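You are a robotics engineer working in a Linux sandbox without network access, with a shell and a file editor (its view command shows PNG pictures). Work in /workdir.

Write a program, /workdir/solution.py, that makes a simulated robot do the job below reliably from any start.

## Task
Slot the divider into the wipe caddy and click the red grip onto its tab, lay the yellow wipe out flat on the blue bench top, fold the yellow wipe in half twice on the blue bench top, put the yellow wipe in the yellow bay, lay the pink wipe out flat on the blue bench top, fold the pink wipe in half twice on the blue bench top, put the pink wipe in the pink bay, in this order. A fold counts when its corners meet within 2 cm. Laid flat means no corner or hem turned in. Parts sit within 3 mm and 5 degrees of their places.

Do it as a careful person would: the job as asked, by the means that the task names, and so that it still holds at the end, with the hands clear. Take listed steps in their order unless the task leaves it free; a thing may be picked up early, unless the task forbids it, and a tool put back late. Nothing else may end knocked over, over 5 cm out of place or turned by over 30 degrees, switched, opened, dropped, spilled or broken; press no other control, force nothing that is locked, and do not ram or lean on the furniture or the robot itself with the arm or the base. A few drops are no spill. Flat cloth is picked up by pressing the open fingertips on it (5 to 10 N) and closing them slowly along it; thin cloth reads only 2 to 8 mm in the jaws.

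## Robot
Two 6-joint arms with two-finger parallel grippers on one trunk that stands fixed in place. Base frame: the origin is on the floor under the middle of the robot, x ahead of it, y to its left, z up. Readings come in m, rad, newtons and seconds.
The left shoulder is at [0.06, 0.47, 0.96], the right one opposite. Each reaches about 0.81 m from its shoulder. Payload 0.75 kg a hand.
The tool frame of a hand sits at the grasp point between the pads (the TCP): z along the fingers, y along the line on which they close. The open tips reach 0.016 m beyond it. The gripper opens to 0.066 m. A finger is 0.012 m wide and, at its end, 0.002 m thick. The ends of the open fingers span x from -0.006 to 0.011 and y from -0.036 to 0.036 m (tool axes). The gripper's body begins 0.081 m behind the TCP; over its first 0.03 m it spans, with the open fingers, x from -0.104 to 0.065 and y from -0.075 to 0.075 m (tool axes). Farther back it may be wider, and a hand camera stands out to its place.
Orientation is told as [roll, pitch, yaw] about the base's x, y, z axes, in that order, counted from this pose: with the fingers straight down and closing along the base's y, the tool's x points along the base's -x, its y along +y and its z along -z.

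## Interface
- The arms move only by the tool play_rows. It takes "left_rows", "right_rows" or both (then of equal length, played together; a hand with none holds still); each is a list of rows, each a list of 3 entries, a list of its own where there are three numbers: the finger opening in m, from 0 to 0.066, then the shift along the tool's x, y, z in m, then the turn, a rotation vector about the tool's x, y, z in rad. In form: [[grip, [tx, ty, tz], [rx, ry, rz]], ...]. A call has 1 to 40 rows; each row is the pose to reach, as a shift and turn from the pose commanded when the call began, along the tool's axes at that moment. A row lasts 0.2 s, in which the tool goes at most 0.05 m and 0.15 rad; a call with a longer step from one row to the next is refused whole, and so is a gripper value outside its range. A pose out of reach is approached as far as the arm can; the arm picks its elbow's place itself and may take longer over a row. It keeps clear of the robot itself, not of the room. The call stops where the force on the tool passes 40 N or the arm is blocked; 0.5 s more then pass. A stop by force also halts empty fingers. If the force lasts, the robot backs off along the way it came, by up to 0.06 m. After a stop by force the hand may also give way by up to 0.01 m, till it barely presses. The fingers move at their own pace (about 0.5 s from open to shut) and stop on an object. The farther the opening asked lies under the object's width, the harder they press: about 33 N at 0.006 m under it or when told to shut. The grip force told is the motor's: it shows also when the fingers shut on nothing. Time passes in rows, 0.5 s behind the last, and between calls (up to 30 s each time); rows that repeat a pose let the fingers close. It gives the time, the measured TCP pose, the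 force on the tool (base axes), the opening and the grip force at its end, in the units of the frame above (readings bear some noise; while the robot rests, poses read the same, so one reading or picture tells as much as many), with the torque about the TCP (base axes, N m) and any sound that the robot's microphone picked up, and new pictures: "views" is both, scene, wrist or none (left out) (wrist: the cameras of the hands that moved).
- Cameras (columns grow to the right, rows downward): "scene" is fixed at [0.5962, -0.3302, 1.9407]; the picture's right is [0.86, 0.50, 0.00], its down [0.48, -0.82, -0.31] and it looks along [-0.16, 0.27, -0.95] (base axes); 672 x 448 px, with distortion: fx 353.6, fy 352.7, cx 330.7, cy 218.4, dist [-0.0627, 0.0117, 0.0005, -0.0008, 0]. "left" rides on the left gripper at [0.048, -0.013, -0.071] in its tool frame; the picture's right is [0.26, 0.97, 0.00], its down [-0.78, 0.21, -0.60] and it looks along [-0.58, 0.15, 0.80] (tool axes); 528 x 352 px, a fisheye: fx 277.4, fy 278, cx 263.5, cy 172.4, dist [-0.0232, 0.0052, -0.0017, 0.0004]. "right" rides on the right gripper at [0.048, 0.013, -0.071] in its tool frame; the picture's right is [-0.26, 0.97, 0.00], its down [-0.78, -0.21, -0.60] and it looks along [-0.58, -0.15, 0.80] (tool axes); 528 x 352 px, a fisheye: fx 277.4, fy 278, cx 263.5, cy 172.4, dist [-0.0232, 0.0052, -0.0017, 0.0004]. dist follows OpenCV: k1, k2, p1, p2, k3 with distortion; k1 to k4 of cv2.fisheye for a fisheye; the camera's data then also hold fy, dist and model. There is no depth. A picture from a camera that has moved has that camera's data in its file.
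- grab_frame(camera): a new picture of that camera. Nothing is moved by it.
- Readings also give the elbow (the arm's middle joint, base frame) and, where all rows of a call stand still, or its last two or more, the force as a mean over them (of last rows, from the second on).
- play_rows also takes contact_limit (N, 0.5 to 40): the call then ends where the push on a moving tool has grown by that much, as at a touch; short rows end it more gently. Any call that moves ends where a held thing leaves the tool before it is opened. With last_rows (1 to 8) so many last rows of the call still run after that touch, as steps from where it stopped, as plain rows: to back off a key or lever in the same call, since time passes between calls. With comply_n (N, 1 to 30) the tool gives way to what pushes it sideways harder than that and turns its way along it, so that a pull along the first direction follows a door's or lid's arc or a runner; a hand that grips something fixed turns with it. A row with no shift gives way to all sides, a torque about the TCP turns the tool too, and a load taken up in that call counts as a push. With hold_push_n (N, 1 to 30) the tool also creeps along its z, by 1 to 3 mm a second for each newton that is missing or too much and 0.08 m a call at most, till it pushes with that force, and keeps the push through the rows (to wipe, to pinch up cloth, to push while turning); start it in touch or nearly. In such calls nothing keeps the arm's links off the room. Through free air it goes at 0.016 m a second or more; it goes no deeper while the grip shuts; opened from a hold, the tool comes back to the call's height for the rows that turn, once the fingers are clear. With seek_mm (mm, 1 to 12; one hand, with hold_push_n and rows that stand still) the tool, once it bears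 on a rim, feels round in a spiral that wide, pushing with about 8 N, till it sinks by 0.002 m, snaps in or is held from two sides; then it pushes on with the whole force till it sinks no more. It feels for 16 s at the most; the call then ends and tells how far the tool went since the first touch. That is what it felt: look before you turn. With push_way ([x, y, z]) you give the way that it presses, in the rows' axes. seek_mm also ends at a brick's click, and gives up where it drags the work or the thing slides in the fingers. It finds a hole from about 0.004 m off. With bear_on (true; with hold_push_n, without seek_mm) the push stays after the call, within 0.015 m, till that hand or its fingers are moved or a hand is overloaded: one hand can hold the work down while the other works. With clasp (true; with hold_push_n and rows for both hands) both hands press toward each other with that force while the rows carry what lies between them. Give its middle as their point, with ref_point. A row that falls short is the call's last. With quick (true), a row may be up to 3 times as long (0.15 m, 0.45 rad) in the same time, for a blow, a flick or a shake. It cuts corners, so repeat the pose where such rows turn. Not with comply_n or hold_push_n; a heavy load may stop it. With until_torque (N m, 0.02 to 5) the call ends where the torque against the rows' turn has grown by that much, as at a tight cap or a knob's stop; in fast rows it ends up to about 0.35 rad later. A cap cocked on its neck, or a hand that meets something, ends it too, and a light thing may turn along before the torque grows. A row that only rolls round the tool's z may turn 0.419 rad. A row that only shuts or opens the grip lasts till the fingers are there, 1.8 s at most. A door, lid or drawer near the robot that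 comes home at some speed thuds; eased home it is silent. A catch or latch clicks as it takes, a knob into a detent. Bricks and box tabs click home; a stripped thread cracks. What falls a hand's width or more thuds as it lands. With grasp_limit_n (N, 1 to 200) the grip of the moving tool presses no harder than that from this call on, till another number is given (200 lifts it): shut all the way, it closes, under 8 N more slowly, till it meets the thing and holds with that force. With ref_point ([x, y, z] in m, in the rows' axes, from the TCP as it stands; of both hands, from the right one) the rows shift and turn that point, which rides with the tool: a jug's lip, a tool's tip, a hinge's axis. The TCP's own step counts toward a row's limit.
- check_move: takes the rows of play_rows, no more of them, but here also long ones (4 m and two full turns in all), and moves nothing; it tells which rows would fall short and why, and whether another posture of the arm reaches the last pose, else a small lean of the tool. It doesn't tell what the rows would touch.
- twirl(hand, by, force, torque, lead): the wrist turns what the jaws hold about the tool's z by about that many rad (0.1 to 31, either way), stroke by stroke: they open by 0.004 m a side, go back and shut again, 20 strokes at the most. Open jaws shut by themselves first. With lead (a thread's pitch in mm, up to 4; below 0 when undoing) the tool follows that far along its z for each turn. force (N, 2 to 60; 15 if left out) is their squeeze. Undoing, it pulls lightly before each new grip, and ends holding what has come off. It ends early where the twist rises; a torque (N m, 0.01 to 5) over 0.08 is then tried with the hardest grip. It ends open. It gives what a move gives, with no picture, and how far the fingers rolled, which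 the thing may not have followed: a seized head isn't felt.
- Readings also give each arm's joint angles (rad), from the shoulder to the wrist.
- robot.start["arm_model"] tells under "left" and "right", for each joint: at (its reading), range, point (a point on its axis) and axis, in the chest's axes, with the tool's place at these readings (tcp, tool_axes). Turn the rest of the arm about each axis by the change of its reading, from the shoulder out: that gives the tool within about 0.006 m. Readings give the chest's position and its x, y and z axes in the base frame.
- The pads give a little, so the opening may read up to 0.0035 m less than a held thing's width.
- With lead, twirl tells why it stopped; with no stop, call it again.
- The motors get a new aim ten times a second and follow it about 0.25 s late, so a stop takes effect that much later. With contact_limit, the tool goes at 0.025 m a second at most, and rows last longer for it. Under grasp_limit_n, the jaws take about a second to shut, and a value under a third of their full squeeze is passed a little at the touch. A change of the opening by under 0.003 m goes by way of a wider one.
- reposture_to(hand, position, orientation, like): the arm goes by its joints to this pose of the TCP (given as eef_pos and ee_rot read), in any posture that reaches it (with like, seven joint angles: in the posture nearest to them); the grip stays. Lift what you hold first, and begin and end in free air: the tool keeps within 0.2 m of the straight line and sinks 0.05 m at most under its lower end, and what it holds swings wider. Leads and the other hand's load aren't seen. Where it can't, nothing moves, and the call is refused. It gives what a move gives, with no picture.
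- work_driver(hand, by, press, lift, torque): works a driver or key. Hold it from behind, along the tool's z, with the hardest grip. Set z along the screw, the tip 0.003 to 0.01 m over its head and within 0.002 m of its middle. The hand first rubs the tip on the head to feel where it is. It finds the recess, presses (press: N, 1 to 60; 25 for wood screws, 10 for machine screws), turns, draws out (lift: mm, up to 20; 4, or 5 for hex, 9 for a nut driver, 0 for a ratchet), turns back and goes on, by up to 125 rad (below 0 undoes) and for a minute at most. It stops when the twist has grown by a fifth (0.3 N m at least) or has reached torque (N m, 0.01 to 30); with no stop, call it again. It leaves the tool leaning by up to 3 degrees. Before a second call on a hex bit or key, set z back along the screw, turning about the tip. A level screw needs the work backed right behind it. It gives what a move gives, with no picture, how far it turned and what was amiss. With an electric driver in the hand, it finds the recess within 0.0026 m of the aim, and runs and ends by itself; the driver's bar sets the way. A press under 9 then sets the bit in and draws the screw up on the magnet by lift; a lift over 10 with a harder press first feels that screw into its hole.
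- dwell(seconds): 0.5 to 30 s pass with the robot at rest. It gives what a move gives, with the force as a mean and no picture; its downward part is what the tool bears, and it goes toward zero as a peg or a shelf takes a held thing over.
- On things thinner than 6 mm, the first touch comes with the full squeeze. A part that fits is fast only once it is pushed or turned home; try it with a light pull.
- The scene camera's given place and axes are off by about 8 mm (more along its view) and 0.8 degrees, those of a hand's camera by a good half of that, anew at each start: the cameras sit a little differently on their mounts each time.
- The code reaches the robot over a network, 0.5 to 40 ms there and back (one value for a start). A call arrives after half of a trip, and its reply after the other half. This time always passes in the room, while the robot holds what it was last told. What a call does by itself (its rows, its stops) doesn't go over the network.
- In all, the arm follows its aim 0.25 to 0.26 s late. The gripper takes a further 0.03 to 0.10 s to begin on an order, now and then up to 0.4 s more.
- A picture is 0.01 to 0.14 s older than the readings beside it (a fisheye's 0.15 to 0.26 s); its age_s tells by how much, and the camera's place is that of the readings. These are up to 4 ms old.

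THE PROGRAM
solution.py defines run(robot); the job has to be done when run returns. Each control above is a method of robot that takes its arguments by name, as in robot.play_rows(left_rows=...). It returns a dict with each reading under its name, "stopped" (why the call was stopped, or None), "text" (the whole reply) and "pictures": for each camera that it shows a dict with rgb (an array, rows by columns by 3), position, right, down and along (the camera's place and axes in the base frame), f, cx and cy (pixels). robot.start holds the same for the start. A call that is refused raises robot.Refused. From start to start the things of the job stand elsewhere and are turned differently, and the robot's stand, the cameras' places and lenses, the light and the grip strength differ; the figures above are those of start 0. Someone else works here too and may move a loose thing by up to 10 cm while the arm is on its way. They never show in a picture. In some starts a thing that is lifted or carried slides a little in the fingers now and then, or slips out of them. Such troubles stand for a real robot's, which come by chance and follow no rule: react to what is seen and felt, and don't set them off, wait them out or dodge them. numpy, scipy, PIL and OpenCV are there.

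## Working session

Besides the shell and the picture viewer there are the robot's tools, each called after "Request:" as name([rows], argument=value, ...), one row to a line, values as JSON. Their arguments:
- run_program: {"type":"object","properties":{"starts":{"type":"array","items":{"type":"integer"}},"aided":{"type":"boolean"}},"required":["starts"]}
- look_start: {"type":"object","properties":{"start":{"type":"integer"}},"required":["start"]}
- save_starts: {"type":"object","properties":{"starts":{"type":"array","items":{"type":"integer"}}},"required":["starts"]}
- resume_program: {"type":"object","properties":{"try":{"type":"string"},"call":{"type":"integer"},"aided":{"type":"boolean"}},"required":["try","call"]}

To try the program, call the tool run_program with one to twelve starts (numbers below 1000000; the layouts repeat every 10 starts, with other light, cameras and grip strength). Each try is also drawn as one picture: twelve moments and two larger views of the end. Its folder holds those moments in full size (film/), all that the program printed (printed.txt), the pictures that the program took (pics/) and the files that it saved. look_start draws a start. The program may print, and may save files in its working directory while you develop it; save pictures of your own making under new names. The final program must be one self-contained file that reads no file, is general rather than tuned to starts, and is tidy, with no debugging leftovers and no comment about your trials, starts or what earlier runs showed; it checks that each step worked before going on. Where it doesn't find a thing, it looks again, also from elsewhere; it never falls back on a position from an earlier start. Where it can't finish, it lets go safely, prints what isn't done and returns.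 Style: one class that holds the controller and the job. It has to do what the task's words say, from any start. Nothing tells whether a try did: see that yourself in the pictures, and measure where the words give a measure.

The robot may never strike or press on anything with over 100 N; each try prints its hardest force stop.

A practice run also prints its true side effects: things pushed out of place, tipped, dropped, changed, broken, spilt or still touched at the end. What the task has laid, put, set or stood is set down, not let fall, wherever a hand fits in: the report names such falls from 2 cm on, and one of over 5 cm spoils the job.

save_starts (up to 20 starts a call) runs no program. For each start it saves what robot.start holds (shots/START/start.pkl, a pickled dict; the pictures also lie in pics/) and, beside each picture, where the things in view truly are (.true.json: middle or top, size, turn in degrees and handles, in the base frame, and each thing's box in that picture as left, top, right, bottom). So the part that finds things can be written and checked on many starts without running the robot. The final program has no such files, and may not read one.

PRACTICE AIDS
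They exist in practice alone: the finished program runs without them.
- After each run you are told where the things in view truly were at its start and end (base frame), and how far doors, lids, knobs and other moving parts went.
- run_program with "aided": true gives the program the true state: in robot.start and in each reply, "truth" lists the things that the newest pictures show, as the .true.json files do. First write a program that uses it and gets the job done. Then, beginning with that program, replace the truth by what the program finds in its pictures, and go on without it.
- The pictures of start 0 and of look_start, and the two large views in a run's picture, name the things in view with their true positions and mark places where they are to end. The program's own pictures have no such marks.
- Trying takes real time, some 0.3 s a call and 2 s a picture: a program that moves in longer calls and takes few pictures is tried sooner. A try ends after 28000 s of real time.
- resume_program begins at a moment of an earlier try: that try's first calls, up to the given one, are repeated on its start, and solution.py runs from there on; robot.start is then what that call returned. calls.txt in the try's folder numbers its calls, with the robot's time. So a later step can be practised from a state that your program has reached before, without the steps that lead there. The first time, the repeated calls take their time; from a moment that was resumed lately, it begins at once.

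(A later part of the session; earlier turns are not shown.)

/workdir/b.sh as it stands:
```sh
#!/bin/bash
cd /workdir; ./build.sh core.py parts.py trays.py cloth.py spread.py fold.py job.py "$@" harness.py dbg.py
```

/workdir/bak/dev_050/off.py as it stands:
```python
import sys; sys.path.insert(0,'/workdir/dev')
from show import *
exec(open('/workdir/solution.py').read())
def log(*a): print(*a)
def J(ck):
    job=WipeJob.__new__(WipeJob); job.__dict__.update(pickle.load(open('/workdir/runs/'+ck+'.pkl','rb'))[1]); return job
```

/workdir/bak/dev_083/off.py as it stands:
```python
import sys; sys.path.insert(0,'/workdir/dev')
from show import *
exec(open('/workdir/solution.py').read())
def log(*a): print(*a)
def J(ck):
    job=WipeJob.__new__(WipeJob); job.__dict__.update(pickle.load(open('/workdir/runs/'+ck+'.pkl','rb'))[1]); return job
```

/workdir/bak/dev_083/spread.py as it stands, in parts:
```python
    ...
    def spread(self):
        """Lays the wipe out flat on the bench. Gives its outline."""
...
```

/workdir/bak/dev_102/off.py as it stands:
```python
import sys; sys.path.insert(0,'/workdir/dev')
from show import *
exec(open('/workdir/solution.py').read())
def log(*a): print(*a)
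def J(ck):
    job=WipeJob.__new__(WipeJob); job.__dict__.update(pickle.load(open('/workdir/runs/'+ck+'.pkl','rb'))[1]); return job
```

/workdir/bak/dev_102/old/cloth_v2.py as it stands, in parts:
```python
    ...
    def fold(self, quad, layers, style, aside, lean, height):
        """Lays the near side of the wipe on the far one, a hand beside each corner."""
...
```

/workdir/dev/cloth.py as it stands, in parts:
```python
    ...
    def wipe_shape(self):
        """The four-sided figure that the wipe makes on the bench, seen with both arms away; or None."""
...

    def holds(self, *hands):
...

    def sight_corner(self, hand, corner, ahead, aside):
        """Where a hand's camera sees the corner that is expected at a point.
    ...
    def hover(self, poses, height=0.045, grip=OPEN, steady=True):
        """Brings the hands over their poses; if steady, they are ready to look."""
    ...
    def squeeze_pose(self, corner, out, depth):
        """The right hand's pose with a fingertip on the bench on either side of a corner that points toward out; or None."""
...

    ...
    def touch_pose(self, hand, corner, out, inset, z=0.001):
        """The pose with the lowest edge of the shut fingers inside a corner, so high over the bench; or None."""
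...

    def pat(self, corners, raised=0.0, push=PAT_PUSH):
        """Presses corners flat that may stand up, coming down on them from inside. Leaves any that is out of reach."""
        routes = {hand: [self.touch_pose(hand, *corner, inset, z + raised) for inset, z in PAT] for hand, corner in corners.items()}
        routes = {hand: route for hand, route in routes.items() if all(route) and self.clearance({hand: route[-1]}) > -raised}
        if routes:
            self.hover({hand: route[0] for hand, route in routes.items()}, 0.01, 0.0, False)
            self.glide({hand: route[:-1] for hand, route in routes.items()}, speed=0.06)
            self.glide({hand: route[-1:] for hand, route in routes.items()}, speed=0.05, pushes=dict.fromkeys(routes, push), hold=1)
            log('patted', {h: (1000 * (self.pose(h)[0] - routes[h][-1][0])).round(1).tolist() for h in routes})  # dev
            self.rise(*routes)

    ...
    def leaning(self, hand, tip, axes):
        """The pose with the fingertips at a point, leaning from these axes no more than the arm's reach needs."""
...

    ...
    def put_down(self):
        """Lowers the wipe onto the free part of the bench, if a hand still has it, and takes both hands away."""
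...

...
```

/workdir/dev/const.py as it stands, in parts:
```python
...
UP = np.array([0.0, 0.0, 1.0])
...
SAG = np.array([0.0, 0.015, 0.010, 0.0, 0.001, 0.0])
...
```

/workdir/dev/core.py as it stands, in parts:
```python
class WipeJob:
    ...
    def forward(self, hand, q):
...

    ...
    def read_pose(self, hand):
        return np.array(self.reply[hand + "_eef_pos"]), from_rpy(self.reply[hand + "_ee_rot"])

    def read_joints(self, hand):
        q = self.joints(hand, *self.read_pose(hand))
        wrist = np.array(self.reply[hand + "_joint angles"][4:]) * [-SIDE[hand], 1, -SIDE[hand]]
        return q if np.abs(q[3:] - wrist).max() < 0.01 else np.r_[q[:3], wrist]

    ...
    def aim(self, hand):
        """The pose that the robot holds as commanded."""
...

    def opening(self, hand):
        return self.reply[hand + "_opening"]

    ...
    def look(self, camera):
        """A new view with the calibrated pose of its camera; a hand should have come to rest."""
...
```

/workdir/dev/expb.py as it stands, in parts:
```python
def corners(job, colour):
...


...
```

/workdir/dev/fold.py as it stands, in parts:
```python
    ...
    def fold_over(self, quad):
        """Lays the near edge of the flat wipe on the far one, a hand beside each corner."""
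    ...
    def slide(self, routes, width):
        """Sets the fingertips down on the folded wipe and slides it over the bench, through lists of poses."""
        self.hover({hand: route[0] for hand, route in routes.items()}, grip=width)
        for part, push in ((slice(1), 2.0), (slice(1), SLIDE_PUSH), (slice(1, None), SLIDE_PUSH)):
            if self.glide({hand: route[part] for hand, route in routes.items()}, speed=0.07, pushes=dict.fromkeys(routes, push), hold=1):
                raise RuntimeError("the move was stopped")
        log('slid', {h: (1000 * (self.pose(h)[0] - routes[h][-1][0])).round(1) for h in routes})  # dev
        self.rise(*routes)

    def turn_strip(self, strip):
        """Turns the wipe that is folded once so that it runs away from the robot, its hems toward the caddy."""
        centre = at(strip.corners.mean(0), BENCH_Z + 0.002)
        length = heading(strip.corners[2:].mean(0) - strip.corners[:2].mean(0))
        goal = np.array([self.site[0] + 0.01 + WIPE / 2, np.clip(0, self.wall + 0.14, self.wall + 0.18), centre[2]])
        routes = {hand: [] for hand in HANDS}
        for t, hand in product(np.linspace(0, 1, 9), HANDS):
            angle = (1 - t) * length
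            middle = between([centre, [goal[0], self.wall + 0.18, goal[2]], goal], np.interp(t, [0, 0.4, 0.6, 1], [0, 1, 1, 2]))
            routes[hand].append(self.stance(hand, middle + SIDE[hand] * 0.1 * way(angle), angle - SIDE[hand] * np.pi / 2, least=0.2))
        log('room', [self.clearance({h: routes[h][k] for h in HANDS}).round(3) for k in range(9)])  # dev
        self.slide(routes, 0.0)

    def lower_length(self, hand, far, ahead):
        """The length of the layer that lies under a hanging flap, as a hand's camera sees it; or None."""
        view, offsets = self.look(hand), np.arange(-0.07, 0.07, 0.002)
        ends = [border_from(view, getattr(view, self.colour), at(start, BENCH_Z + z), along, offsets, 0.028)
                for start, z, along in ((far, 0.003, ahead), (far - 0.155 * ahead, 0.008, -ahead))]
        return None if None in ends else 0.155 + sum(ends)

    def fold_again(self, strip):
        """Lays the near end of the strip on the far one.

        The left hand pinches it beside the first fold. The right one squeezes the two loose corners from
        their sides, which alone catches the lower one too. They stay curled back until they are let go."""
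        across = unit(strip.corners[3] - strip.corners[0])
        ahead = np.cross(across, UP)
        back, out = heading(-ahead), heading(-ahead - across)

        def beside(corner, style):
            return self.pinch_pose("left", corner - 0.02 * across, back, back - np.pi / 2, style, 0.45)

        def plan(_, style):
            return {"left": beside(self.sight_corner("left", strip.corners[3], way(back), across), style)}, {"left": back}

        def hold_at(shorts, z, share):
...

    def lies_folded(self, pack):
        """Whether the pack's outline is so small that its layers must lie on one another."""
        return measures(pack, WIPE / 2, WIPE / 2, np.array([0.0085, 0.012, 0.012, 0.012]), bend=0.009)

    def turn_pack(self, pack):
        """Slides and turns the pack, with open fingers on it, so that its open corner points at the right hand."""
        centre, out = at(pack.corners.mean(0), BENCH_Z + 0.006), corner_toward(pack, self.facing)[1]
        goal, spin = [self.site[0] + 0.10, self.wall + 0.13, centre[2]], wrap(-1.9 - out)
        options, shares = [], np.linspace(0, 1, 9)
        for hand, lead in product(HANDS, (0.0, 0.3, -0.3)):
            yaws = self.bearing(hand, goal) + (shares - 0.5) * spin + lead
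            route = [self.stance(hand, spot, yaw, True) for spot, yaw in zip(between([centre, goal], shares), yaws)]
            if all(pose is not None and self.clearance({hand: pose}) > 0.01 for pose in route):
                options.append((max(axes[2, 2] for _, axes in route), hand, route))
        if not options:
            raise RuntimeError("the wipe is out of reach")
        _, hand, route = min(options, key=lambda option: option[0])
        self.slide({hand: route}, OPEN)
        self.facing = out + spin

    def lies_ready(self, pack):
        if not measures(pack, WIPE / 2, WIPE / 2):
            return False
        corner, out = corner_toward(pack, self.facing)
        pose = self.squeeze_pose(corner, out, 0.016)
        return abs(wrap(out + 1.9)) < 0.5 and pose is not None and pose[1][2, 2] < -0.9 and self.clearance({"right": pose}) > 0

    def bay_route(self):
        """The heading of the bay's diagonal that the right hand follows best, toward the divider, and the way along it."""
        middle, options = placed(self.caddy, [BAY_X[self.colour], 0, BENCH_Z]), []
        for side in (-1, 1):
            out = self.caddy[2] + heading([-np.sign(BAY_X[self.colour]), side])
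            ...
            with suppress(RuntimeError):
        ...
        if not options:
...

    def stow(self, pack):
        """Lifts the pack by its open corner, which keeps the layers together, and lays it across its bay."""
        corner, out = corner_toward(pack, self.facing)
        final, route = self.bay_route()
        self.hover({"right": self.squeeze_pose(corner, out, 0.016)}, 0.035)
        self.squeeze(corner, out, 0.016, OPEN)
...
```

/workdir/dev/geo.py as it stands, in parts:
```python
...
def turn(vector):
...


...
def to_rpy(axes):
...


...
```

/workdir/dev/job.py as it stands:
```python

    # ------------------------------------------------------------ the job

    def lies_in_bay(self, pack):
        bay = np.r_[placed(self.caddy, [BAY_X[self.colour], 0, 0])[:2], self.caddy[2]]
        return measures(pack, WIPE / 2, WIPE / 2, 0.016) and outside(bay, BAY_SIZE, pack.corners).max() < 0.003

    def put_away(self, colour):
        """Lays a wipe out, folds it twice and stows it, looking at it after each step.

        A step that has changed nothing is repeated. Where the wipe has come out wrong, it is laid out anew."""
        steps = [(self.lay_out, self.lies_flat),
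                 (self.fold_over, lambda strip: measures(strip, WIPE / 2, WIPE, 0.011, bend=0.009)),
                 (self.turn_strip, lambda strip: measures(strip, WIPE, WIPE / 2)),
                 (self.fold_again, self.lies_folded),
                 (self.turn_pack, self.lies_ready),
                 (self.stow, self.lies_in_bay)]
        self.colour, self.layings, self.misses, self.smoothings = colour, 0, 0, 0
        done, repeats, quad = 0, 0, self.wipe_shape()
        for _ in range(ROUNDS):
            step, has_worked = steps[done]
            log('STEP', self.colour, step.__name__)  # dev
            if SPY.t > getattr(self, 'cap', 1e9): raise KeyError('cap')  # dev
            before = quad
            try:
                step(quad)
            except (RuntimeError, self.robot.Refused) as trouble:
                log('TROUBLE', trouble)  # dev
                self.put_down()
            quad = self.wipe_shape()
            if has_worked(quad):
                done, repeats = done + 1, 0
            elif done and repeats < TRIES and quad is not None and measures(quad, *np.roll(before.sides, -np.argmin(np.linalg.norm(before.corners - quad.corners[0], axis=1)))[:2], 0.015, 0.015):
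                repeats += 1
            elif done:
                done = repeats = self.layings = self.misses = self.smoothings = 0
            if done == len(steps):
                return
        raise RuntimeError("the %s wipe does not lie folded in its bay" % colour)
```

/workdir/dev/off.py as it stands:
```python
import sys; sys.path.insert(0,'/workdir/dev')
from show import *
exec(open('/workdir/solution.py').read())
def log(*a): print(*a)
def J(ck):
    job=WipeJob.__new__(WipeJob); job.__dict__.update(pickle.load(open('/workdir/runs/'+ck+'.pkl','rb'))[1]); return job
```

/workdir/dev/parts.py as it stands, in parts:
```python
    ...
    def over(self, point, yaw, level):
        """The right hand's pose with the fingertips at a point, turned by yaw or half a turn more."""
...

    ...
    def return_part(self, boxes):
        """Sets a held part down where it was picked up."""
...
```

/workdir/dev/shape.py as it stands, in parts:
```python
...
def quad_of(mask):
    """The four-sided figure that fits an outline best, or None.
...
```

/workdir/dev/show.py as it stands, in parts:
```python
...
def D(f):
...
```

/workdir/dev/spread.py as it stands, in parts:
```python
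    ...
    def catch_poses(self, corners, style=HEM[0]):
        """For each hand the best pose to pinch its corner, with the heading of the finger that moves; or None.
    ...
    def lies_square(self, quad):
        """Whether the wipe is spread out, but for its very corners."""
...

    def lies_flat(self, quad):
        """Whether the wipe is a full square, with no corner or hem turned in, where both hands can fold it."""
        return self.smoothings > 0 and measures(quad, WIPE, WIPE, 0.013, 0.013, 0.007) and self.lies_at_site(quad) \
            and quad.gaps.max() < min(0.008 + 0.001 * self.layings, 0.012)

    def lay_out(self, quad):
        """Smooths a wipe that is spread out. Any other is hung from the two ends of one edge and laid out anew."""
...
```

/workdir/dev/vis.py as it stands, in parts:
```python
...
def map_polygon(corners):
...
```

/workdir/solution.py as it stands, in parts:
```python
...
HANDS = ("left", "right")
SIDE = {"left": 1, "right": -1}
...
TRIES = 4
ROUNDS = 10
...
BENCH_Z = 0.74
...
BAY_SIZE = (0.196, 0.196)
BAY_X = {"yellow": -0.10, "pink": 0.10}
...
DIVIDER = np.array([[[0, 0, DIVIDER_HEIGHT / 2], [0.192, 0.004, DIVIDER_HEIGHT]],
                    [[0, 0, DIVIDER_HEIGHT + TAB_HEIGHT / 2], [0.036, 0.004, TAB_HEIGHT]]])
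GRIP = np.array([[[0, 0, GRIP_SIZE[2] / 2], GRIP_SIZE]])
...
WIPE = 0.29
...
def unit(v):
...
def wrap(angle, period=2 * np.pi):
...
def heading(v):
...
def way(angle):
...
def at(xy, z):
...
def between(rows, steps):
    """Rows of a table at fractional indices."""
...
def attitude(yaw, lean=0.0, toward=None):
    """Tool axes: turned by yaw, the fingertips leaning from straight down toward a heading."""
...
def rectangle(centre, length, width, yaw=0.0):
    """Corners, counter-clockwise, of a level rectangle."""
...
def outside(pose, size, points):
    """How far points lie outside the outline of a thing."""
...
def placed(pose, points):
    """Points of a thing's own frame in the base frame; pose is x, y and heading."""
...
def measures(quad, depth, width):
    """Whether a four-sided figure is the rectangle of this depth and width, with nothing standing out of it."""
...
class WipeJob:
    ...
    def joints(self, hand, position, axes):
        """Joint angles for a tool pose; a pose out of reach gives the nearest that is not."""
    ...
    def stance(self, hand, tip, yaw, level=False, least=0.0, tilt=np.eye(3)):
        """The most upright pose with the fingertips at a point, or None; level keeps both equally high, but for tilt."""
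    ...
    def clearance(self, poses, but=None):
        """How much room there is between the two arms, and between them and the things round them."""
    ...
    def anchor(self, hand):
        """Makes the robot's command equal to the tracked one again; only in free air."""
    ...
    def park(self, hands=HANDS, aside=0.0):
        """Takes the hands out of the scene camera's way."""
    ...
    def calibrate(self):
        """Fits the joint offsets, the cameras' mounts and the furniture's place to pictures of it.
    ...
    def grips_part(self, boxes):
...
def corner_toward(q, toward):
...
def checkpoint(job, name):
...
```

```bash
cd /workdir; python3 - <<'EOF'
def sub(path, old, new, count=1):
    s = open(path).read()
    assert s.count(old) >= 1, (path, old)
    open(path, 'w').write(s.replace(old, new, count))

sub('dev/cloth.py', "if all(route) and self.clearance({hand: route[-1]}) > -raised}", "if all(route)}")
sub('dev/spread.py', '''    def lies_flat(self, quad):''', '''    def lies_flat(self, quad, slack=0.0):''')
sub('dev/spread.py', "and quad.gaps.max() < min(0.008 + 0.001 * self.layings, 0.012)", "and quad.gaps.max() < min(0.008 + 0.001 * self.layings, 0.012) + slack / 2")
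s = open('dev/fold.py').read()
a, b = s.index('    def turn_strip'), s.index('    def lower_length')
s = s[:a] + '''    def lies_halved(self, strip, slack=0.0):
        """Whether the outline is so near to half a wipe that its corners must meet."""
        return any(measures(strip, *size, 0.011 + slack, bend=0.009 + slack) for size in ((WIPE / 2, WIPE), (WIPE, WIPE / 2)))

    def turn_strip(self, strip):
        """Turns the wipe that is folded once so that it runs away from the robot, its hems toward the caddy.

        Gives whether that was needed."""
        centre, side = at(strip.corners.mean(0), BENCH_Z + 0.002), np.argmax(strip.sides)
        length = wrap(heading(strip.corners[side] - strip.corners[side - 3]) - np.pi / 4, np.pi) + np.pi / 4
        goal = np.array([self.site[0] + 0.01 + WIPE / 2, np.clip(0, self.wall + 0.14, self.wall + 0.18), centre[2]])
        if abs(length) < 0.25 and np.linalg.norm(centre - goal) < 0.035:
            return False
        routes = {hand: [] for hand in HANDS}
        for t, hand in product(np.linspace(0, 1, 9), HANDS):
            angle = (1 - t) * length
            middle = between([centre, [goal[0], self.wall + 0.18, goal[2]], goal], np.interp(t, [0, 0.4, 0.6, 1], [0, 1, 1, 2]))
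            routes[hand].append(self.stance(hand, middle + SIDE[hand] * 0.1 * way(angle), angle - SIDE[hand] * np.pi / 2, least=0.2))
        self.slide(routes, 0.0)
        return True

''' + s[b:]
s = s.replace('''let go."""
        across = unit(strip.corners[3]''', '''let go."""
        if self.turn_strip(strip):
            return
        across = unit(strip.corners[3]''')
s = s.replace('''        self.hover({hand: route[0] for hand, route in routes.items()}, grip=width)
''', '''        if not all(map(all, routes.values())):
            raise RuntimeError("the wipe is out of reach")
        self.hover({hand: route[0] for hand, route in routes.items()}, grip=width)
''')
s = s.replace('''    def lies_folded(self, pack):''', '''    def lies_quartered(self, pack, slack=0.0):''')
s = s.replace("np.array([0.0085, 0.012, 0.012, 0.012]), bend=0.009)", "np.array([0.0085, 0.012, 0.012, 0.012]) + slack, bend=0.009 + slack)")
s = s.replace('''points at the right hand."""
        centre, out = at(pack.corners.mean(0), BENCH_Z + 0.006), corner_toward(pack, self.facing)[1]
        goal, spin = [self.site[0] + 0.10, self.wall + 0.13, centre[2]], wrap(-1.9 - out)
''', '''points at the right hand.

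        Gives whether that was needed."""
        centre, out = at(pack.corners.mean(0), BENCH_Z + 0.006), corner_toward(pack, self.facing)[1]
        goal, spin = [self.site[0] + 0.10, self.wall + 0.135, centre[2]], wrap(-1.9 - out)
        if abs(spin) < 0.4 and np.linalg.norm(centre - goal) < 0.03:
            return False
''')
s = s.replace('''        self.facing = out + spin
''', '''        self.facing = out + spin
        return True
''')
a, b = s.index('    def lies_ready'), s.index('    def bay_route')
s = s[:a] + s[b:]
s = s.replace('''across its bay."""
''', '''across its bay."""
        if self.turn_pack(pack):
            return
''')
s += '''
    def lies_in_bay(self, pack):
        bay = np.r_[placed(self.caddy, [BAY_X[self.colour], 0, 0])[:2], self.caddy[2]]
        return measures(pack, WIPE / 2, WIPE / 2, 0.016) and outside(bay, BAY_SIZE, pack.corners).max() < 0.003
'''
open('dev/fold.py', 'w').write(s)

open('dev/job.py', 'w').write('''
    # ------------------------------------------------------------ the job

    def put_away(self, colour):
        """Lays a wipe out, folds it twice and stows it, looking at it after each step.

        A step is repeated while the wipe keeps the shape that it had. Where it comes out wrong, it is laid out anew."""
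        steps = [(self.lay_out, self.lies_flat), (self.fold_over, self.lies_halved),
                 (self.fold_again, self.lies_quartered), (self.stow, self.lies_in_bay)]
        self.colour = colour
        done = repeats = self.layings = self.misses = self.smoothings = 0
        quad = self.wipe_shape()
        for _ in range(ROUNDS):
            step, has_worked = steps[done]
            log('STEP', self.colour, step.__name__)  # dev
            if SPY.t > getattr(self, 'cap', 1e9): raise RuntimeError('cap')  # dev
            try:
                step(quad)
            except (RuntimeError, self.robot.Refused) as trouble:
                log('TROUBLE', trouble)  # dev
                self.put_down()
            quad = self.wipe_shape()
            if has_worked(quad):
                done, repeats = done + 1, 0
            elif done and repeats < TRIES and steps[done - 1][1](quad, 0.005):
                repeats += 1
            elif done:
                done = repeats = self.layings = self.misses = self.smoothings = 0
            if done == len(steps):
                return
        raise RuntimeError("the %s wipe does not lie folded in its bay" % colour)

    def prepare(self):
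        for hand in HANDS:
            self.anchor(hand)
        if not any(self.calibrate() for _ in range(TRIES)):
            raise RuntimeError("the caddy does not stand still")

    def back_off(self):
        """Sets down what the hands hold and takes them away."""
        with suppress(RuntimeError, self.robot.Refused):
            if self.site is not None:
                self.put_down()
            elif self.holds("right"):
                self.return_part(GRIP if self.grips_part(GRIP) else DIVIDER)
            self.park()

    def work(self):
        """Does the steps in their order. Where one fails, it lets go, tidies up and prints what is not done."""
        steps = {"calibrating the arms": self.prepare, "slotting in the divider": self.slot_divider,
                 "clicking on the red grip": self.click_grip, "making room on the bench": self.make_room,
                 "folding and stowing the yellow wipe": lambda: self.put_away("yellow"),
                 "folding and stowing the pink wipe": lambda: self.put_away("pink")}
        for plan in (steps, {"putting the trays back": self.put_trays_back}):
            for k, step in enumerate(plan.values()):
                try:
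                    step()
                    checkpoint(self, 'done ' + list(plan)[k])  # dev
                except (RuntimeError, self.robot.Refused) as trouble:
                    print("Not done: %s (%s)." % (", ".join(list(plan)[k:]), trouble))
                    log('NOT DONE', list(plan)[k], trouble)  # dev
                    self.back_off()
                    break
        self.park()
''')
EOF
./b.sh && python3 -m pyflakes solution.py 2>/dev/null | head; cat > /tmp/t1.py <<'EOF'
exec(open('/workdir/dev/off.py').read())
job=J('086_start2/ck_177'); job.trays={}
import time
for name,b in (('L0',(0.51,0.05)),('L2',(0.56,0.10)),('L4',(0.46,0)),('L5',(0.56,0.05)),('L8',(0.56,0.15))):
    job.bench=np.array([*b,0]); job.caddy=np.array([b[0]-0.055,b[1]-0.30,0]); job.wall=job.caddy[1]+0.1
    job.site=np.array([max(b[0]-0.295+0.025,0.28), job.wall+WIPE/2+0.06, BENCH_Z])
    out=[]
    for job.colour in ('yellow','pink'):
        f,r=job.bay_route()
        out.append((round(f,2),[round(float(np.arccos(-job.leaning('right',t,attitude(f+np.pi))[1][2,2])),2) for t in r]))
    c=rectangle(job.site+[0.005+WIPE/2,0,0],WIPE,WIPE); outs=[-2.356,-0.785,0.785,2.356]
    res=[]
    for h,k in (('right',0),('right',1),('left',2),('left',3)):
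        p=job.touch_pose(h,c[k],outs[k],0.009); res.append(None if p is None else (round(float(np.arccos(-p[1][2,2])),2), round(float(job.clearance({h:p})),3)))
    for h in HANDS: job.goal[h]=job.joints(h, job.shoulder[h] + [0.19, 0.08 * SIDE[h], 0.08], attitude(0.4 * SIDE[h]))
    t=time.time(); cp=job.catch_poses({'right':(c[1],outs[1]),'left':(c[2],outs[2])}); t=time.time()-t
    corner=np.array([job.site[0]+0.1,job.wall+0.135,BENCH_Z])+0.1025*way(-1.9); sp=job.squeeze_pose(corner,-1.9,0.016)
    print(name,out,res,'catch',cp and np.arccos(-cp[0]['right'][1][2,2]).round(2), round(t,2),'squeeze',np.arccos(-sp[1][2,2]).round(2), job.clearance({'right':sp}).round(3))
EOF
python3 /tmp/t1.py
```

```text
L0 [(np.float64(-0.79), [0.0, 0.0, 0.0, 0.0, 0.0]), (np.float64(-2.36), [0.6, 0.48, 0.0, 0.0, 0.0])] [(0.0, 0.036), (0.26, 0.023), (0.0, 0.274), (0.0, 0.064)] catch 0.29 0.04 squeeze 0.0 0.029
L2 [(np.float64(-0.79), [0.0, 0.0, 0.0, 0.0, 0.0]), (np.float64(-2.36), [0.92, 0.8, 0.16, 0.0, 0.0])] [(0.0, 0.038), (0.48, 0.004), (0.0, 0.272), (0.0, 0.078)] catch 0.48 0.04 squeeze 0.0 0.029
L4 [(np.float64(-0.79), [0.0, 0.0, 0.0, 0.0, 0.0]), (np.float64(-2.36), [0.32, 0.18, 0.0, 0.0, 0.0])] [(0.0, 0.036), (0.12, 0.027), (0.1, 0.262), (0.0, 0.062)] catch 0.15 0.03 squeeze 0.0 0.029
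L5 [(np.float64(-0.79), [0.0, 0.0, 0.0, 0.0, 0.0]), (np.float64(-2.36), [0.8, 0.68, 0.08, 0.0, 0.0])] [(0.0, 0.037), (0.3, 0.021), (0.02, 0.274), (0.0, 0.075)] catch 0.33 0.04 squeeze 0.0 0.029
L8 [(np.float64(-0.79), [0.0, 0.0, 0.0, 0.0, 0.0]), (np.float64(2.36), [0.64, 0.54, 0.22, 0.14, 0.12])] [(0.0, 0.039), (0.74, -0.021), (0.0, 0.271), (0.0, 0.076)] catch None 0.03 squeeze 0.0 0.029
```

```bash
cd /workdir; cat > dev/mock.py <<'EOF'
exec(open('/workdir/dev/off.py').read())
class Fake:
    class Refused(Exception): pass
    def __init__(s, job):
        s.job=job; s.t=0; s.p={h: job.aim(h) for h in HANDS}; s.o=dict(job.grip); s.miss=0
    def out(s):
        r={'stopped':None,'text':'','time':s.t}
        for h in HANDS:
            q=s.job.joints(h,*s.p[h])+SAG; p,R=s.job.forward(h,q)
            r[h+'_eef_pos']=p; r[h+'_ee_rot']=to_rpy(R); r[h+'_opening']=max(s.o[h],0.002*(s.miss<=0))
            r[h+'_joint angles']=[0]*4+list(q[3:]*[-SIDE[h],1,-SIDE[h]])
        return r
    def play_rows(s,**k):
        n=0
        for h in HANDS:
            rows=k.get(h+'_rows')
            if rows:
                last=np.zeros(3)
                for g,t,r in rows:
                    assert 0<=g<=0.066, g
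                    assert np.linalg.norm(t-last)<=0.05; last=np.array(t)
                g,t,r=rows[-1]; p,R=s.p[h]; s.p[h]=(p+R@t,R@turn(r)); n=len(rows)
                if g>s.o[h]+0.01: s.miss-=1
                s.o[h]=g
        s.t+=0.2*n+0.6
        return s.out()
    def reposture_to(s,**k): s.t+=1; return s.out()
def mock(ck='086_start2/ck_177'):
    job=J(ck); job.robot=Fake(job); job.reply=job.robot.out(); job.layings=job.misses=job.smoothings=0
    job.sight_corner=lambda hand,c,a,b: at(c,BENCH_Z)
    job.sight_tip=lambda hand,c,o: (c,o)
    job.look=lambda c: None
    return job
def Q(centre,a,b,yaw=0):
    return quad_of(map_polygon(rectangle(at(centre,BENCH_Z),a,b,yaw)))
truth=lambda *a: np.zeros((4,3)); tell=lambda *a: None; nearest=lambda *a: None; rel=lambda *a: None
EOF
cat > /tmp/t2.py <<'EOF'
exec(open('/workdir/dev/mock.py').read())
job=mock(); s=job.site
def T(n): print('---',n,round(job.robot.t)); job.robot.t=0
q=Q(s+[0.15,0,0],0.29,0.29); print(q.gaps,q.sides,job.lies_square(q),job.lies_flat(q))
job.lay_out(q); T('smooth'); print(job.lies_flat(q)); job.park()
job.lay_out(q); T('relay'); job.park()
job.robot.miss=3
job.fold_over(q); T('fold1'); job.park()
q=Q(s+[0.22,0,0],0.145,0.29,0.05); print(job.lies_halved(q)); job.fold_again(q); T('turn'); job.park()
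q=Q([0.457,0.041],0.29,0.145,0.05); print(job.lies_halved(q))
L=iter([0.16,0.158,0.15,None,0.148,0.147]); job.lower_length=lambda *a: next(L)
pk=Q([0.46,0.04],0.147,0.145,0.05); job.wipe_shape=lambda: (job.park(),pk)[1]
job.fold_again(q); T('fold2'); job.park(); print(job.lies_quartered(pk), job.facing)
job.stow(pk); T('turn pack'); job.park()
pk=Q([s[0]+0.1,job.wall+0.135],0.147,0.145,-1.9+np.pi/4)
bay=Q(placed(job.caddy,[-0.1,0,0]),0.145,0.145); job.wipe_shape=lambda: (job.park(),bay)[1]
job.stow(pk); T('stow'); print(job.lies_in_bay(bay), job.lies_in_bay(None), job.lies_flat(None), job.lies_halved(None), job.lies_quartered(None)); job.park()
job.caddy[1]+=0.05; job.wall+=0.05; job.site[1]+=0.05; job.bench[1]+=0.05
q=Q(job.site+[0.15,0,0],0.29,0.29); job.wipe_shape=lambda: (job.park(),Q(job.site+[0.11,0,0],0.29,0.29))[1]
job.smoothings=1; job.lay_out(q); T('L8 relay'); job.park()
job.origin=job.over(np.array([0.45,-0.4,0.78]),0.3,True); job.return_part(DIVIDER); T('return')
job=J('086_start2/ck_177'); job.colour='yellow'
for f,c,a,b in (('181_left',[0.294,0.249],np.pi,np.pi/2),('182_right',[0.299,-0.041],np.pi,-np.pi/2)):
    job.look=lambda h: D('/workdir/runs/086_start2/dbg/%s.pkl'%f)
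    job.sight_corner('left',np.array([*c,0]),way(a),way(b))
job.look=lambda h: D('/workdir/runs/100_start2/dbg/243_right.pkl')
v=job.look(0); C=np.array(v.d['truth']['yellow wipe']['own_corners']); c=C[np.argmin(C[:,2])]; ahead=way(np.radians(4))
print(job.lower_length('right',c+0.072*np.cross(UP,ahead)+0.003*ahead,ahead))
EOF
python3 /tmp/t2.py 2>&1 | sed 's/np.float64//g' | cut -c1-200; python3 dev/t_roll.py 2>&1 | sed 's/np.float64//g'
```

```text
[0.0007 0.0014 0.0013 0.0012] [0.29 0.29 0.29 0.29] True False
SMOOTH
stroke left room 0.035 [-5.3  1.3 -9.4]
stroke right room 0.038 [ -6.7  -8.7 -18.7]
stroked {'left': ([-3.6, 3.7, -12.6], None), 'right': ([-3.7, -4.1, -4.9], None)}
stroke left room 0.082 [-5.   3.4 -5.9]
stroke right room 0.003 [ -4.9  -7.8 -22.8]
stroked {'left': ([-4.1, 2.6, -1.6], None), 'right': ([-4.0, -6.3, -11.9], None)}
--- smooth 32
True
down {'right': ([-2.5, 0.3, -7.8], (0.52)), 'left': ([-5.8, 0.3, -10.5], (0.06))}
pinched [0.002, 0.002]
span 0.422 reached 0.4262 [0.002, 0.002] yaws [-2.36, 2.34] [[-422, -106, -1060], [-422, -106, -1060], [-422, -106, -1060], [-422, -106, -1060]]
RELAY
lay from 0.35 [[-675, -106, -1060], [-675, -106, -1060], [-675, -106, -1060], [-675, -106, -1060]]
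--- relay 49
down {'left': ([-5.4, 3.7, -5.7], (0.12)), 'right': ([-4.1, -4.9, -9.4], (0.12))}
pinched [0.0, 0.0]
down {'left': ([-4.0, 5.0, -5.7], (0.1)), 'right': ([-1.9, -6.1, -9.4], (0.1))}
pinched [0.002, 0.002]
laid [None, None] [array([ 2.,  1., -2.]), array([ 1., -1., -3.])]
patted {'left': [-1.7, 2.8, -9.2], 'right': [-4.8, -8.1, -19.0]}
--- fold1 49
True
slid {'left': array([ -7.6,   3.8, -17.1]), 'right': array([-3.5, -2.1, -9.9])}
--- turn 27
True
down {'right': ([-4.6, -4.2, -9.3], (0.0))}
pinched [0.002]
held None
down {'left': ([-1.1, -0.7, -4.2], (0.65))}
pinched [0.002]
at {'left': 0.215, 'right': 0.215} 0.002 None
at {'right': 0.145, 'left': 0.132} 0.002 None
at {'right': 0.098, 'left': 0.078} 0.002 None
lower {'left': 0.16, 'right': 0.158} {'left': (0.02), 'right': (0.02)}
at {'left': (0.057999999999999996), 'right': (0.078)} 0.002 None
lower {'left': 0.15, 'right': None} {'left': (0.006000000000000005), 'right': 0.0}
at {'left': (0.05199999999999999), 'right': (0.078)} 0.002 None
lower {'left': 0.148, 'right': 0.147} {'left': (0.0020000000000000018), 'right': (0.0)}
at {'left': (0.029999999999999992), 'right': (0.056)} 0.002 None
patted {'right': [-6.2, -8.3, -21.8]}
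--- fold2 60
True -0.7309821495867157
slid {'left': array([-3.7,  1.7, -3.2])}
--- turn pack 19
down {'right': ([-4.9, -3.8, -9.4], (0.0))}
pinched [0.002]
held None
hang None
down None
patted {'right': [-0.3, -2.0, -6.6]}
--- stow 50
True False False False False
bring near [-0.057  0.     0.   ]
slid {'left': array([-3.8,  1.2, -0.7]), 'right': array([ -3.6,  -2.1, -10.3])}
SCRATCH
Traceback (most recent call last):
  File "/tmp/t2.py", line 20, in <module>
    job.smoothings=1; job.lay_out(q); T('L8 relay'); job.park()
                      ~~~~~~~~~~~^^^
  File "<string>", line 1765, in lay_out
  File "<string>", line 1665, in find_edge
  File "<string>", line 1499, in grab
  File "<string>", line 991, in survey
  File "<string>", line 981, in overview
  File "<string>", line 355, in find_caddy
  File "<string>", line 348, in pale_of
AttributeError: 'NoneType' object has no attribute 'light'
086_start2/dbg/233_right ((164.0), (165.0), (0.6), 43, (26.0), 29, (-42.0)) 
086_start2/dbg/235_right ((165.2), (164.3), (-4.0), 64, (5.0), 9, (-62.0)) 
086_start2/dbg/237_right ((157.8), (158.0), (0.1), 60, (1.0), 14, (-57.0)) final 158
099_start2/dbg/239_left ((155.4), (156.0), (-2.2), 45, (12.0), 11, (24.0)) 145
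099_start2/dbg/241_right ((157.4), (157.0), (-3.6), 70, (-1.0), 14, (-57.0)) 
099_start2/dbg/243_right ((156.7), (155.5), (-3.7), 70, (-1.0), 13, (-58.0)) 
099_start2/dbg/245_right ((153.0), (151.8), (-2.4), 56, (-1.0), 13, (-58.0)) final 151
100_start2/dbg/239_right ((154.0), (153.5), (-3.6), 69, (0.0), 16, (-55.0)) 
100_start2/dbg/241_right ((146.9), (145.0), (-4.2), 67, (2.0), 17, (-54.0)) 
100_start2/dbg/243_right None final 146
086_start2/dbg/446_right ((156.2), (156.5), (-1.4), 24, (44.0), 58, (-13.0)) 
086_start2/dbg/448_right ((148.9), (151.5), (1.7), 49, (20.0), 24, (-47.0)) 
086_start2/dbg/450_right ((143.4), (147.5), (4.5), 49, (20.0), 24, (-47.0)) final 0
089_start2/dbg/237_right ((171.5), (154.5), (-9.6), 12, (31.0), 26, (-45.0)) 
088_start2/dbg/238_right ((150.4), (145.0), (-4.0), 51, (18.0), 30, (-41.0)) final 0
090_start2/dbg/238_right ((154.4), (155.5), (-2.0), 44, (-27.0), 61, (-10.0)) final 0
102_start2/dbg/239_right ((140.5), (132.8), (-5.5), 46, (15.0), 28, (-43.0)) final +18
```

```bash
cd /workdir; sed -i 's/Q(job.site+\[0.11,0,0\]/Q(job.site+[0.093,0,0]/; s#100_start2/dbg/243_right#100_start2/dbg/241_right#' /tmp/t2.py; python3 /tmp/t2.py 2>&1 | sed 's/np.float64//g' | cut -c1-200 | tail -14
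```

```text
True False False False False
bring near [-0.057  0.     0.   ]
slid {'left': array([-3.8,  1.2, -0.7]), 'right': array([ -3.6,  -2.1, -10.3])}
down {'right': ([-2.4, 0.1, -7.7], (0.44)), 'left': ([-6.2, 0.4, -8.8], (0.06))}
pinched [0.002, 0.002]
span 0.422 reached 0.4252 [0.002, 0.002] yaws [-2.36, 2.34] [[-422, -156, -1060], [-422, -156, -1060], [-422, -156, -1060], [-422, -156, -1060]]
RELAY
lay from 0.35 [[-675, -156, -1060], [-675, -156, -1060], [-675, -156, -1060], [-675, -156, -1060]]
--- L8 relay 68
worked -0.0052
--- return 21
corner left 2 5 truth None
corner left 4 0 truth None
0.14525000000000005
```

```bash
cd /workdir; cat > cmd.txt <<'EOF'
job.cap = 1050
job.work()
EOF
./b.sh
```

```text
(no output)
```

Request:
run_program(starts=[0,9,5,7], aided=true)

```text
start 0: the program ran to its end; ended at 1074 s after 580 calls; force stops 0; side effects: none; picture: runs/103_start0/film.png
truly, at the start (base frame, m): divider middle [0.617, -0.428, 0.779], turned -16.0 degrees; red grip middle [0.433, -0.501, 0.751], turned -13.0 degrees; yellow wipe middle [0.337, 0.4, 0.765], its own corners [[0.321, 0.513, 0.741], [0.325, 0.408, 0.745], [0.435, 0.328, 0.754], [0.25, 0.416, 0.775]], 28% lying open; blue bench top top [0.51, 0.05, 0.74], turned -90.0 degrees; yellow bay top [0.355, -0.25, 0.744], turned -90.0 degrees; pink wipe middle [0.569, 0.405, 0.762], its own corners [[0.605, 0.476, 0.745], [0.536, 0.43, 0.745], [0.515, 0.291, 0.777], [0.682, 0.417, 0.745]], 27% lying open; pink bay top [0.555, -0.25, 0.744], turned -90.0 degrees; white wash tray middle [0.346, 0.354, 0.752], turned -92.0 degrees; divider rest middle [0.617, -0.428, 0.752], turned -16.0 degrees
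truly, at the end (base frame, m): divider middle [0.456, -0.25, 0.777], turned 90.0 degrees; red grip middle [0.456, -0.25, 0.807], turned 91.0 degrees; yellow wipe middle [0.43, 0.057, 0.742], its own corners [[0.289, -0.09, 0.743], [0.548, -0.045, 0.741], [0.575, 0.207, 0.744], [0.293, 0.185, 0.75]], 99% lying open; blue bench top top [0.51, 0.05, 0.74], turned -90.0 degrees; yellow bay top [0.355, -0.249, 0.744], turned -90.0 degrees; pink wipe middle [0.569, 0.405, 0.762], its own corners [[0.605, 0.476, 0.745], [0.536, 0.43, 0.745], [0.515, 0.291, 0.777], [0.682, 0.417, 0.745]], 27% lying open; pink bay top [0.555, -0.25, 0.744], turned -90.0 degrees; white wash tray middle [0.345, 0.369, 0.752], turned -92.0 degrees
Not done: folding and stowing the yellow wipe, folding and stowing the pink wipe (cap).

start 9: the program ran to its end; ended at 1146 s after 652 calls; force stops 0; side effects: wp pink tub was pushed out of place; picture: runs/103_start9/film.png
truly, at the start (base frame, m): divider middle [0.584, -0.412, 0.779], turned 16.0 degrees; red grip middle [0.348, -0.039, 0.751], turned 154.0 degrees; yellow wipe middle [0.336, 0.404, 0.762], its own corners [[0.318, 0.52, 0.745], [0.332, 0.418, 0.745], [0.422, 0.281, 0.741], [0.254, 0.417, 0.742]], 29% lying open; blue bench top top [0.51, 0.05, 0.74], turned -90.0 degrees; yellow bay top [0.355, -0.25, 0.744], turned -90.0 degrees; pink wipe middle [0.567, 0.41, 0.758], its own corners [[0.59, 0.487, 0.741], [0.525, 0.414, 0.741], [0.534, 0.271, 0.744], [0.683, 0.458, 0.741]], 32% lying open; pink bay top [0.555, -0.25, 0.744], turned -90.0 degrees; white wash tray middle [0.353, 0.472, 0.752], turned -75.0 degrees; black wash tray middle [0.643, 0.042, 0.752], turned 163.0 degrees; divider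 rest middle [0.584, -0.412, 0.752], turned 16.0 degrees
truly, at the end (base frame, m): divider middle [0.455, -0.25, 0.777], turned 90.0 degrees; red grip middle [0.455, -0.25, 0.807], turned -90.0 degrees; yellow wipe middle [0.425, 0.068, 0.742], its own corners [[0.57, 0.215, 0.741], [0.566, -0.074, 0.748], [0.276, -0.08, 0.745], [0.292, 0.197, 0.75]], 97% lying open; blue bench top top [0.51, 0.05, 0.74], turned -90.0 degrees; yellow bay top [0.355, -0.25, 0.744], turned -90.0 degrees; pink wipe middle [0.567, 0.41, 0.758], its own corners [[0.59, 0.487, 0.741], [0.525, 0.414, 0.741], [0.534, 0.271, 0.744], [0.683, 0.458, 0.741]], 32% lying open; pink bay top [0.555, -0.25, 0.744], turned -90.0 degrees; white wash tray middle [0.353, 0.472, 0.752], turned -75.0 degrees
Not done: folding and stowing the yellow wipe, folding and stowing the pink wipe (cap).
Not done: putting the trays back (the black tray is not back in its place).

start 5: the program ran to its end; ended at 1077 s after 571 calls; force stops 0; side effects: none; picture: runs/103_start5/film.png
truly, at the start (base frame, m): divider middle [0.63, -0.44, 0.779], turned 34.0 degrees; red grip middle [0.361, -0.435, 0.751], turned 133.0 degrees; yellow wipe middle [0.391, 0.406, 0.762], its own corners [[0.371, 0.518, 0.746], [0.389, 0.42, 0.745], [0.492, 0.326, 0.758], [0.316, 0.428, 0.752]], 20% lying open; blue bench top top [0.56, 0.05, 0.74], turned -90.0 degrees; yellow bay top [0.405, -0.25, 0.744], turned -90.0 degrees; pink wipe middle [0.609, 0.416, 0.765], its own corners [[0.639, 0.484, 0.742], [0.581, 0.417, 0.741], [0.596, 0.285, 0.742], [0.723, 0.435, 0.743]], 25% lying open; pink bay top [0.605, -0.25, 0.744], turned -90.0 degrees; white wash tray middle [0.404, 0.373, 0.752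], turned -93.0 degrees; black wash tray middle [0.715, 0.304, 0.752], turned -81.0 degrees
truly, at the end (base frame, m): divider middle [0.506, -0.249, 0.777], turned 90.0 degrees; red grip middle [0.506, -0.249, 0.807], turned -90.0 degrees; yellow wipe middle [0.433, 0.059, 0.742], its own corners [[0.582, -0.081, 0.741], [0.573, 0.203, 0.741], [0.284, 0.206, 0.747], [0.299, -0.078, 0.755]], 98% lying open; blue bench top top [0.56, 0.05, 0.74], turned -90.0 degrees; yellow bay top [0.405, -0.25, 0.744], turned -90.0 degrees; pink wipe middle [0.609, 0.416, 0.765], its own corners [[0.639, 0.484, 0.742], [0.581, 0.417, 0.741], [0.596, 0.285, 0.742], [0.723, 0.435, 0.743]], 25% lying open; pink bay top [0.605, -0.25, 0.744], turned -90.0 degrees; white wash tray middle [0.404, 0.373, 0.752], turned -93.0 degrees
Not done: folding and stowing the yellow wipe, folding and stowing the pink wipe (cap).

start 7: the program ran to its end; ended at 1136 s after 596 calls; force stops 0; side effects: none; picture: runs/103_start7/film.png
truly, at the start (base frame, m): divider middle [0.628, -0.429, 0.779], turned 9.0 degrees; red grip middle [0.444, -0.522, 0.751], turned 74.0 degrees; yellow wipe middle [0.341, 0.409, 0.764], its own corners [[0.316, 0.518, 0.745], [0.33, 0.421, 0.745], [0.439, 0.32, 0.774], [0.283, 0.446, 0.745]], 21% lying open; blue bench top top [0.51, 0.05, 0.74], turned -90.0 degrees; yellow bay top [0.355, -0.25, 0.744], turned -90.0 degrees; pink wipe middle [0.558, 0.413, 0.764], its own corners [[0.588, 0.489, 0.741], [0.534, 0.406, 0.741], [0.537, 0.286, 0.741], [0.667, 0.435, 0.759]], 24% lying open; pink bay top [0.555, -0.25, 0.744], turned -90.0 degrees; white wash tray middle [0.35, 0.426, 0.752], turned -85.0 degrees; black wash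 tray middle [0.67, 0.303, 0.752], turned -83.0 degrees
truly, at the end (base frame, m): divider middle [0.455, -0.249, 0.777], turned 90.0 degrees; red grip middle [0.455, -0.249, 0.807], turned 90.0 degrees; yellow wipe middle [0.431, 0.054, 0.742], its own corners [[0.284, 0.198, 0.746], [0.577, 0.2, 0.742], [0.577, -0.093, 0.741], [0.293, -0.086, 0.748]], 98% lying open; blue bench top top [0.51, 0.05, 0.74], turned -90.0 degrees; yellow bay top [0.355, -0.25, 0.744], turned -90.0 degrees; pink wipe middle [0.559, 0.399, 0.758], its own corners [[0.597, 0.476, 0.741], [0.526, 0.406, 0.741], [0.541, 0.26, 0.741], [0.675, 0.406, 0.747]], 28% lying open; pink bay top [0.555, -0.25, 0.744], turned -90.0 degrees; white wash tray middle [0.359, 0.427, 0.752], turned -86.0 degrees
Not done: folding and stowing the yellow wipe, folding and stowing the pink wipe (cap).
```

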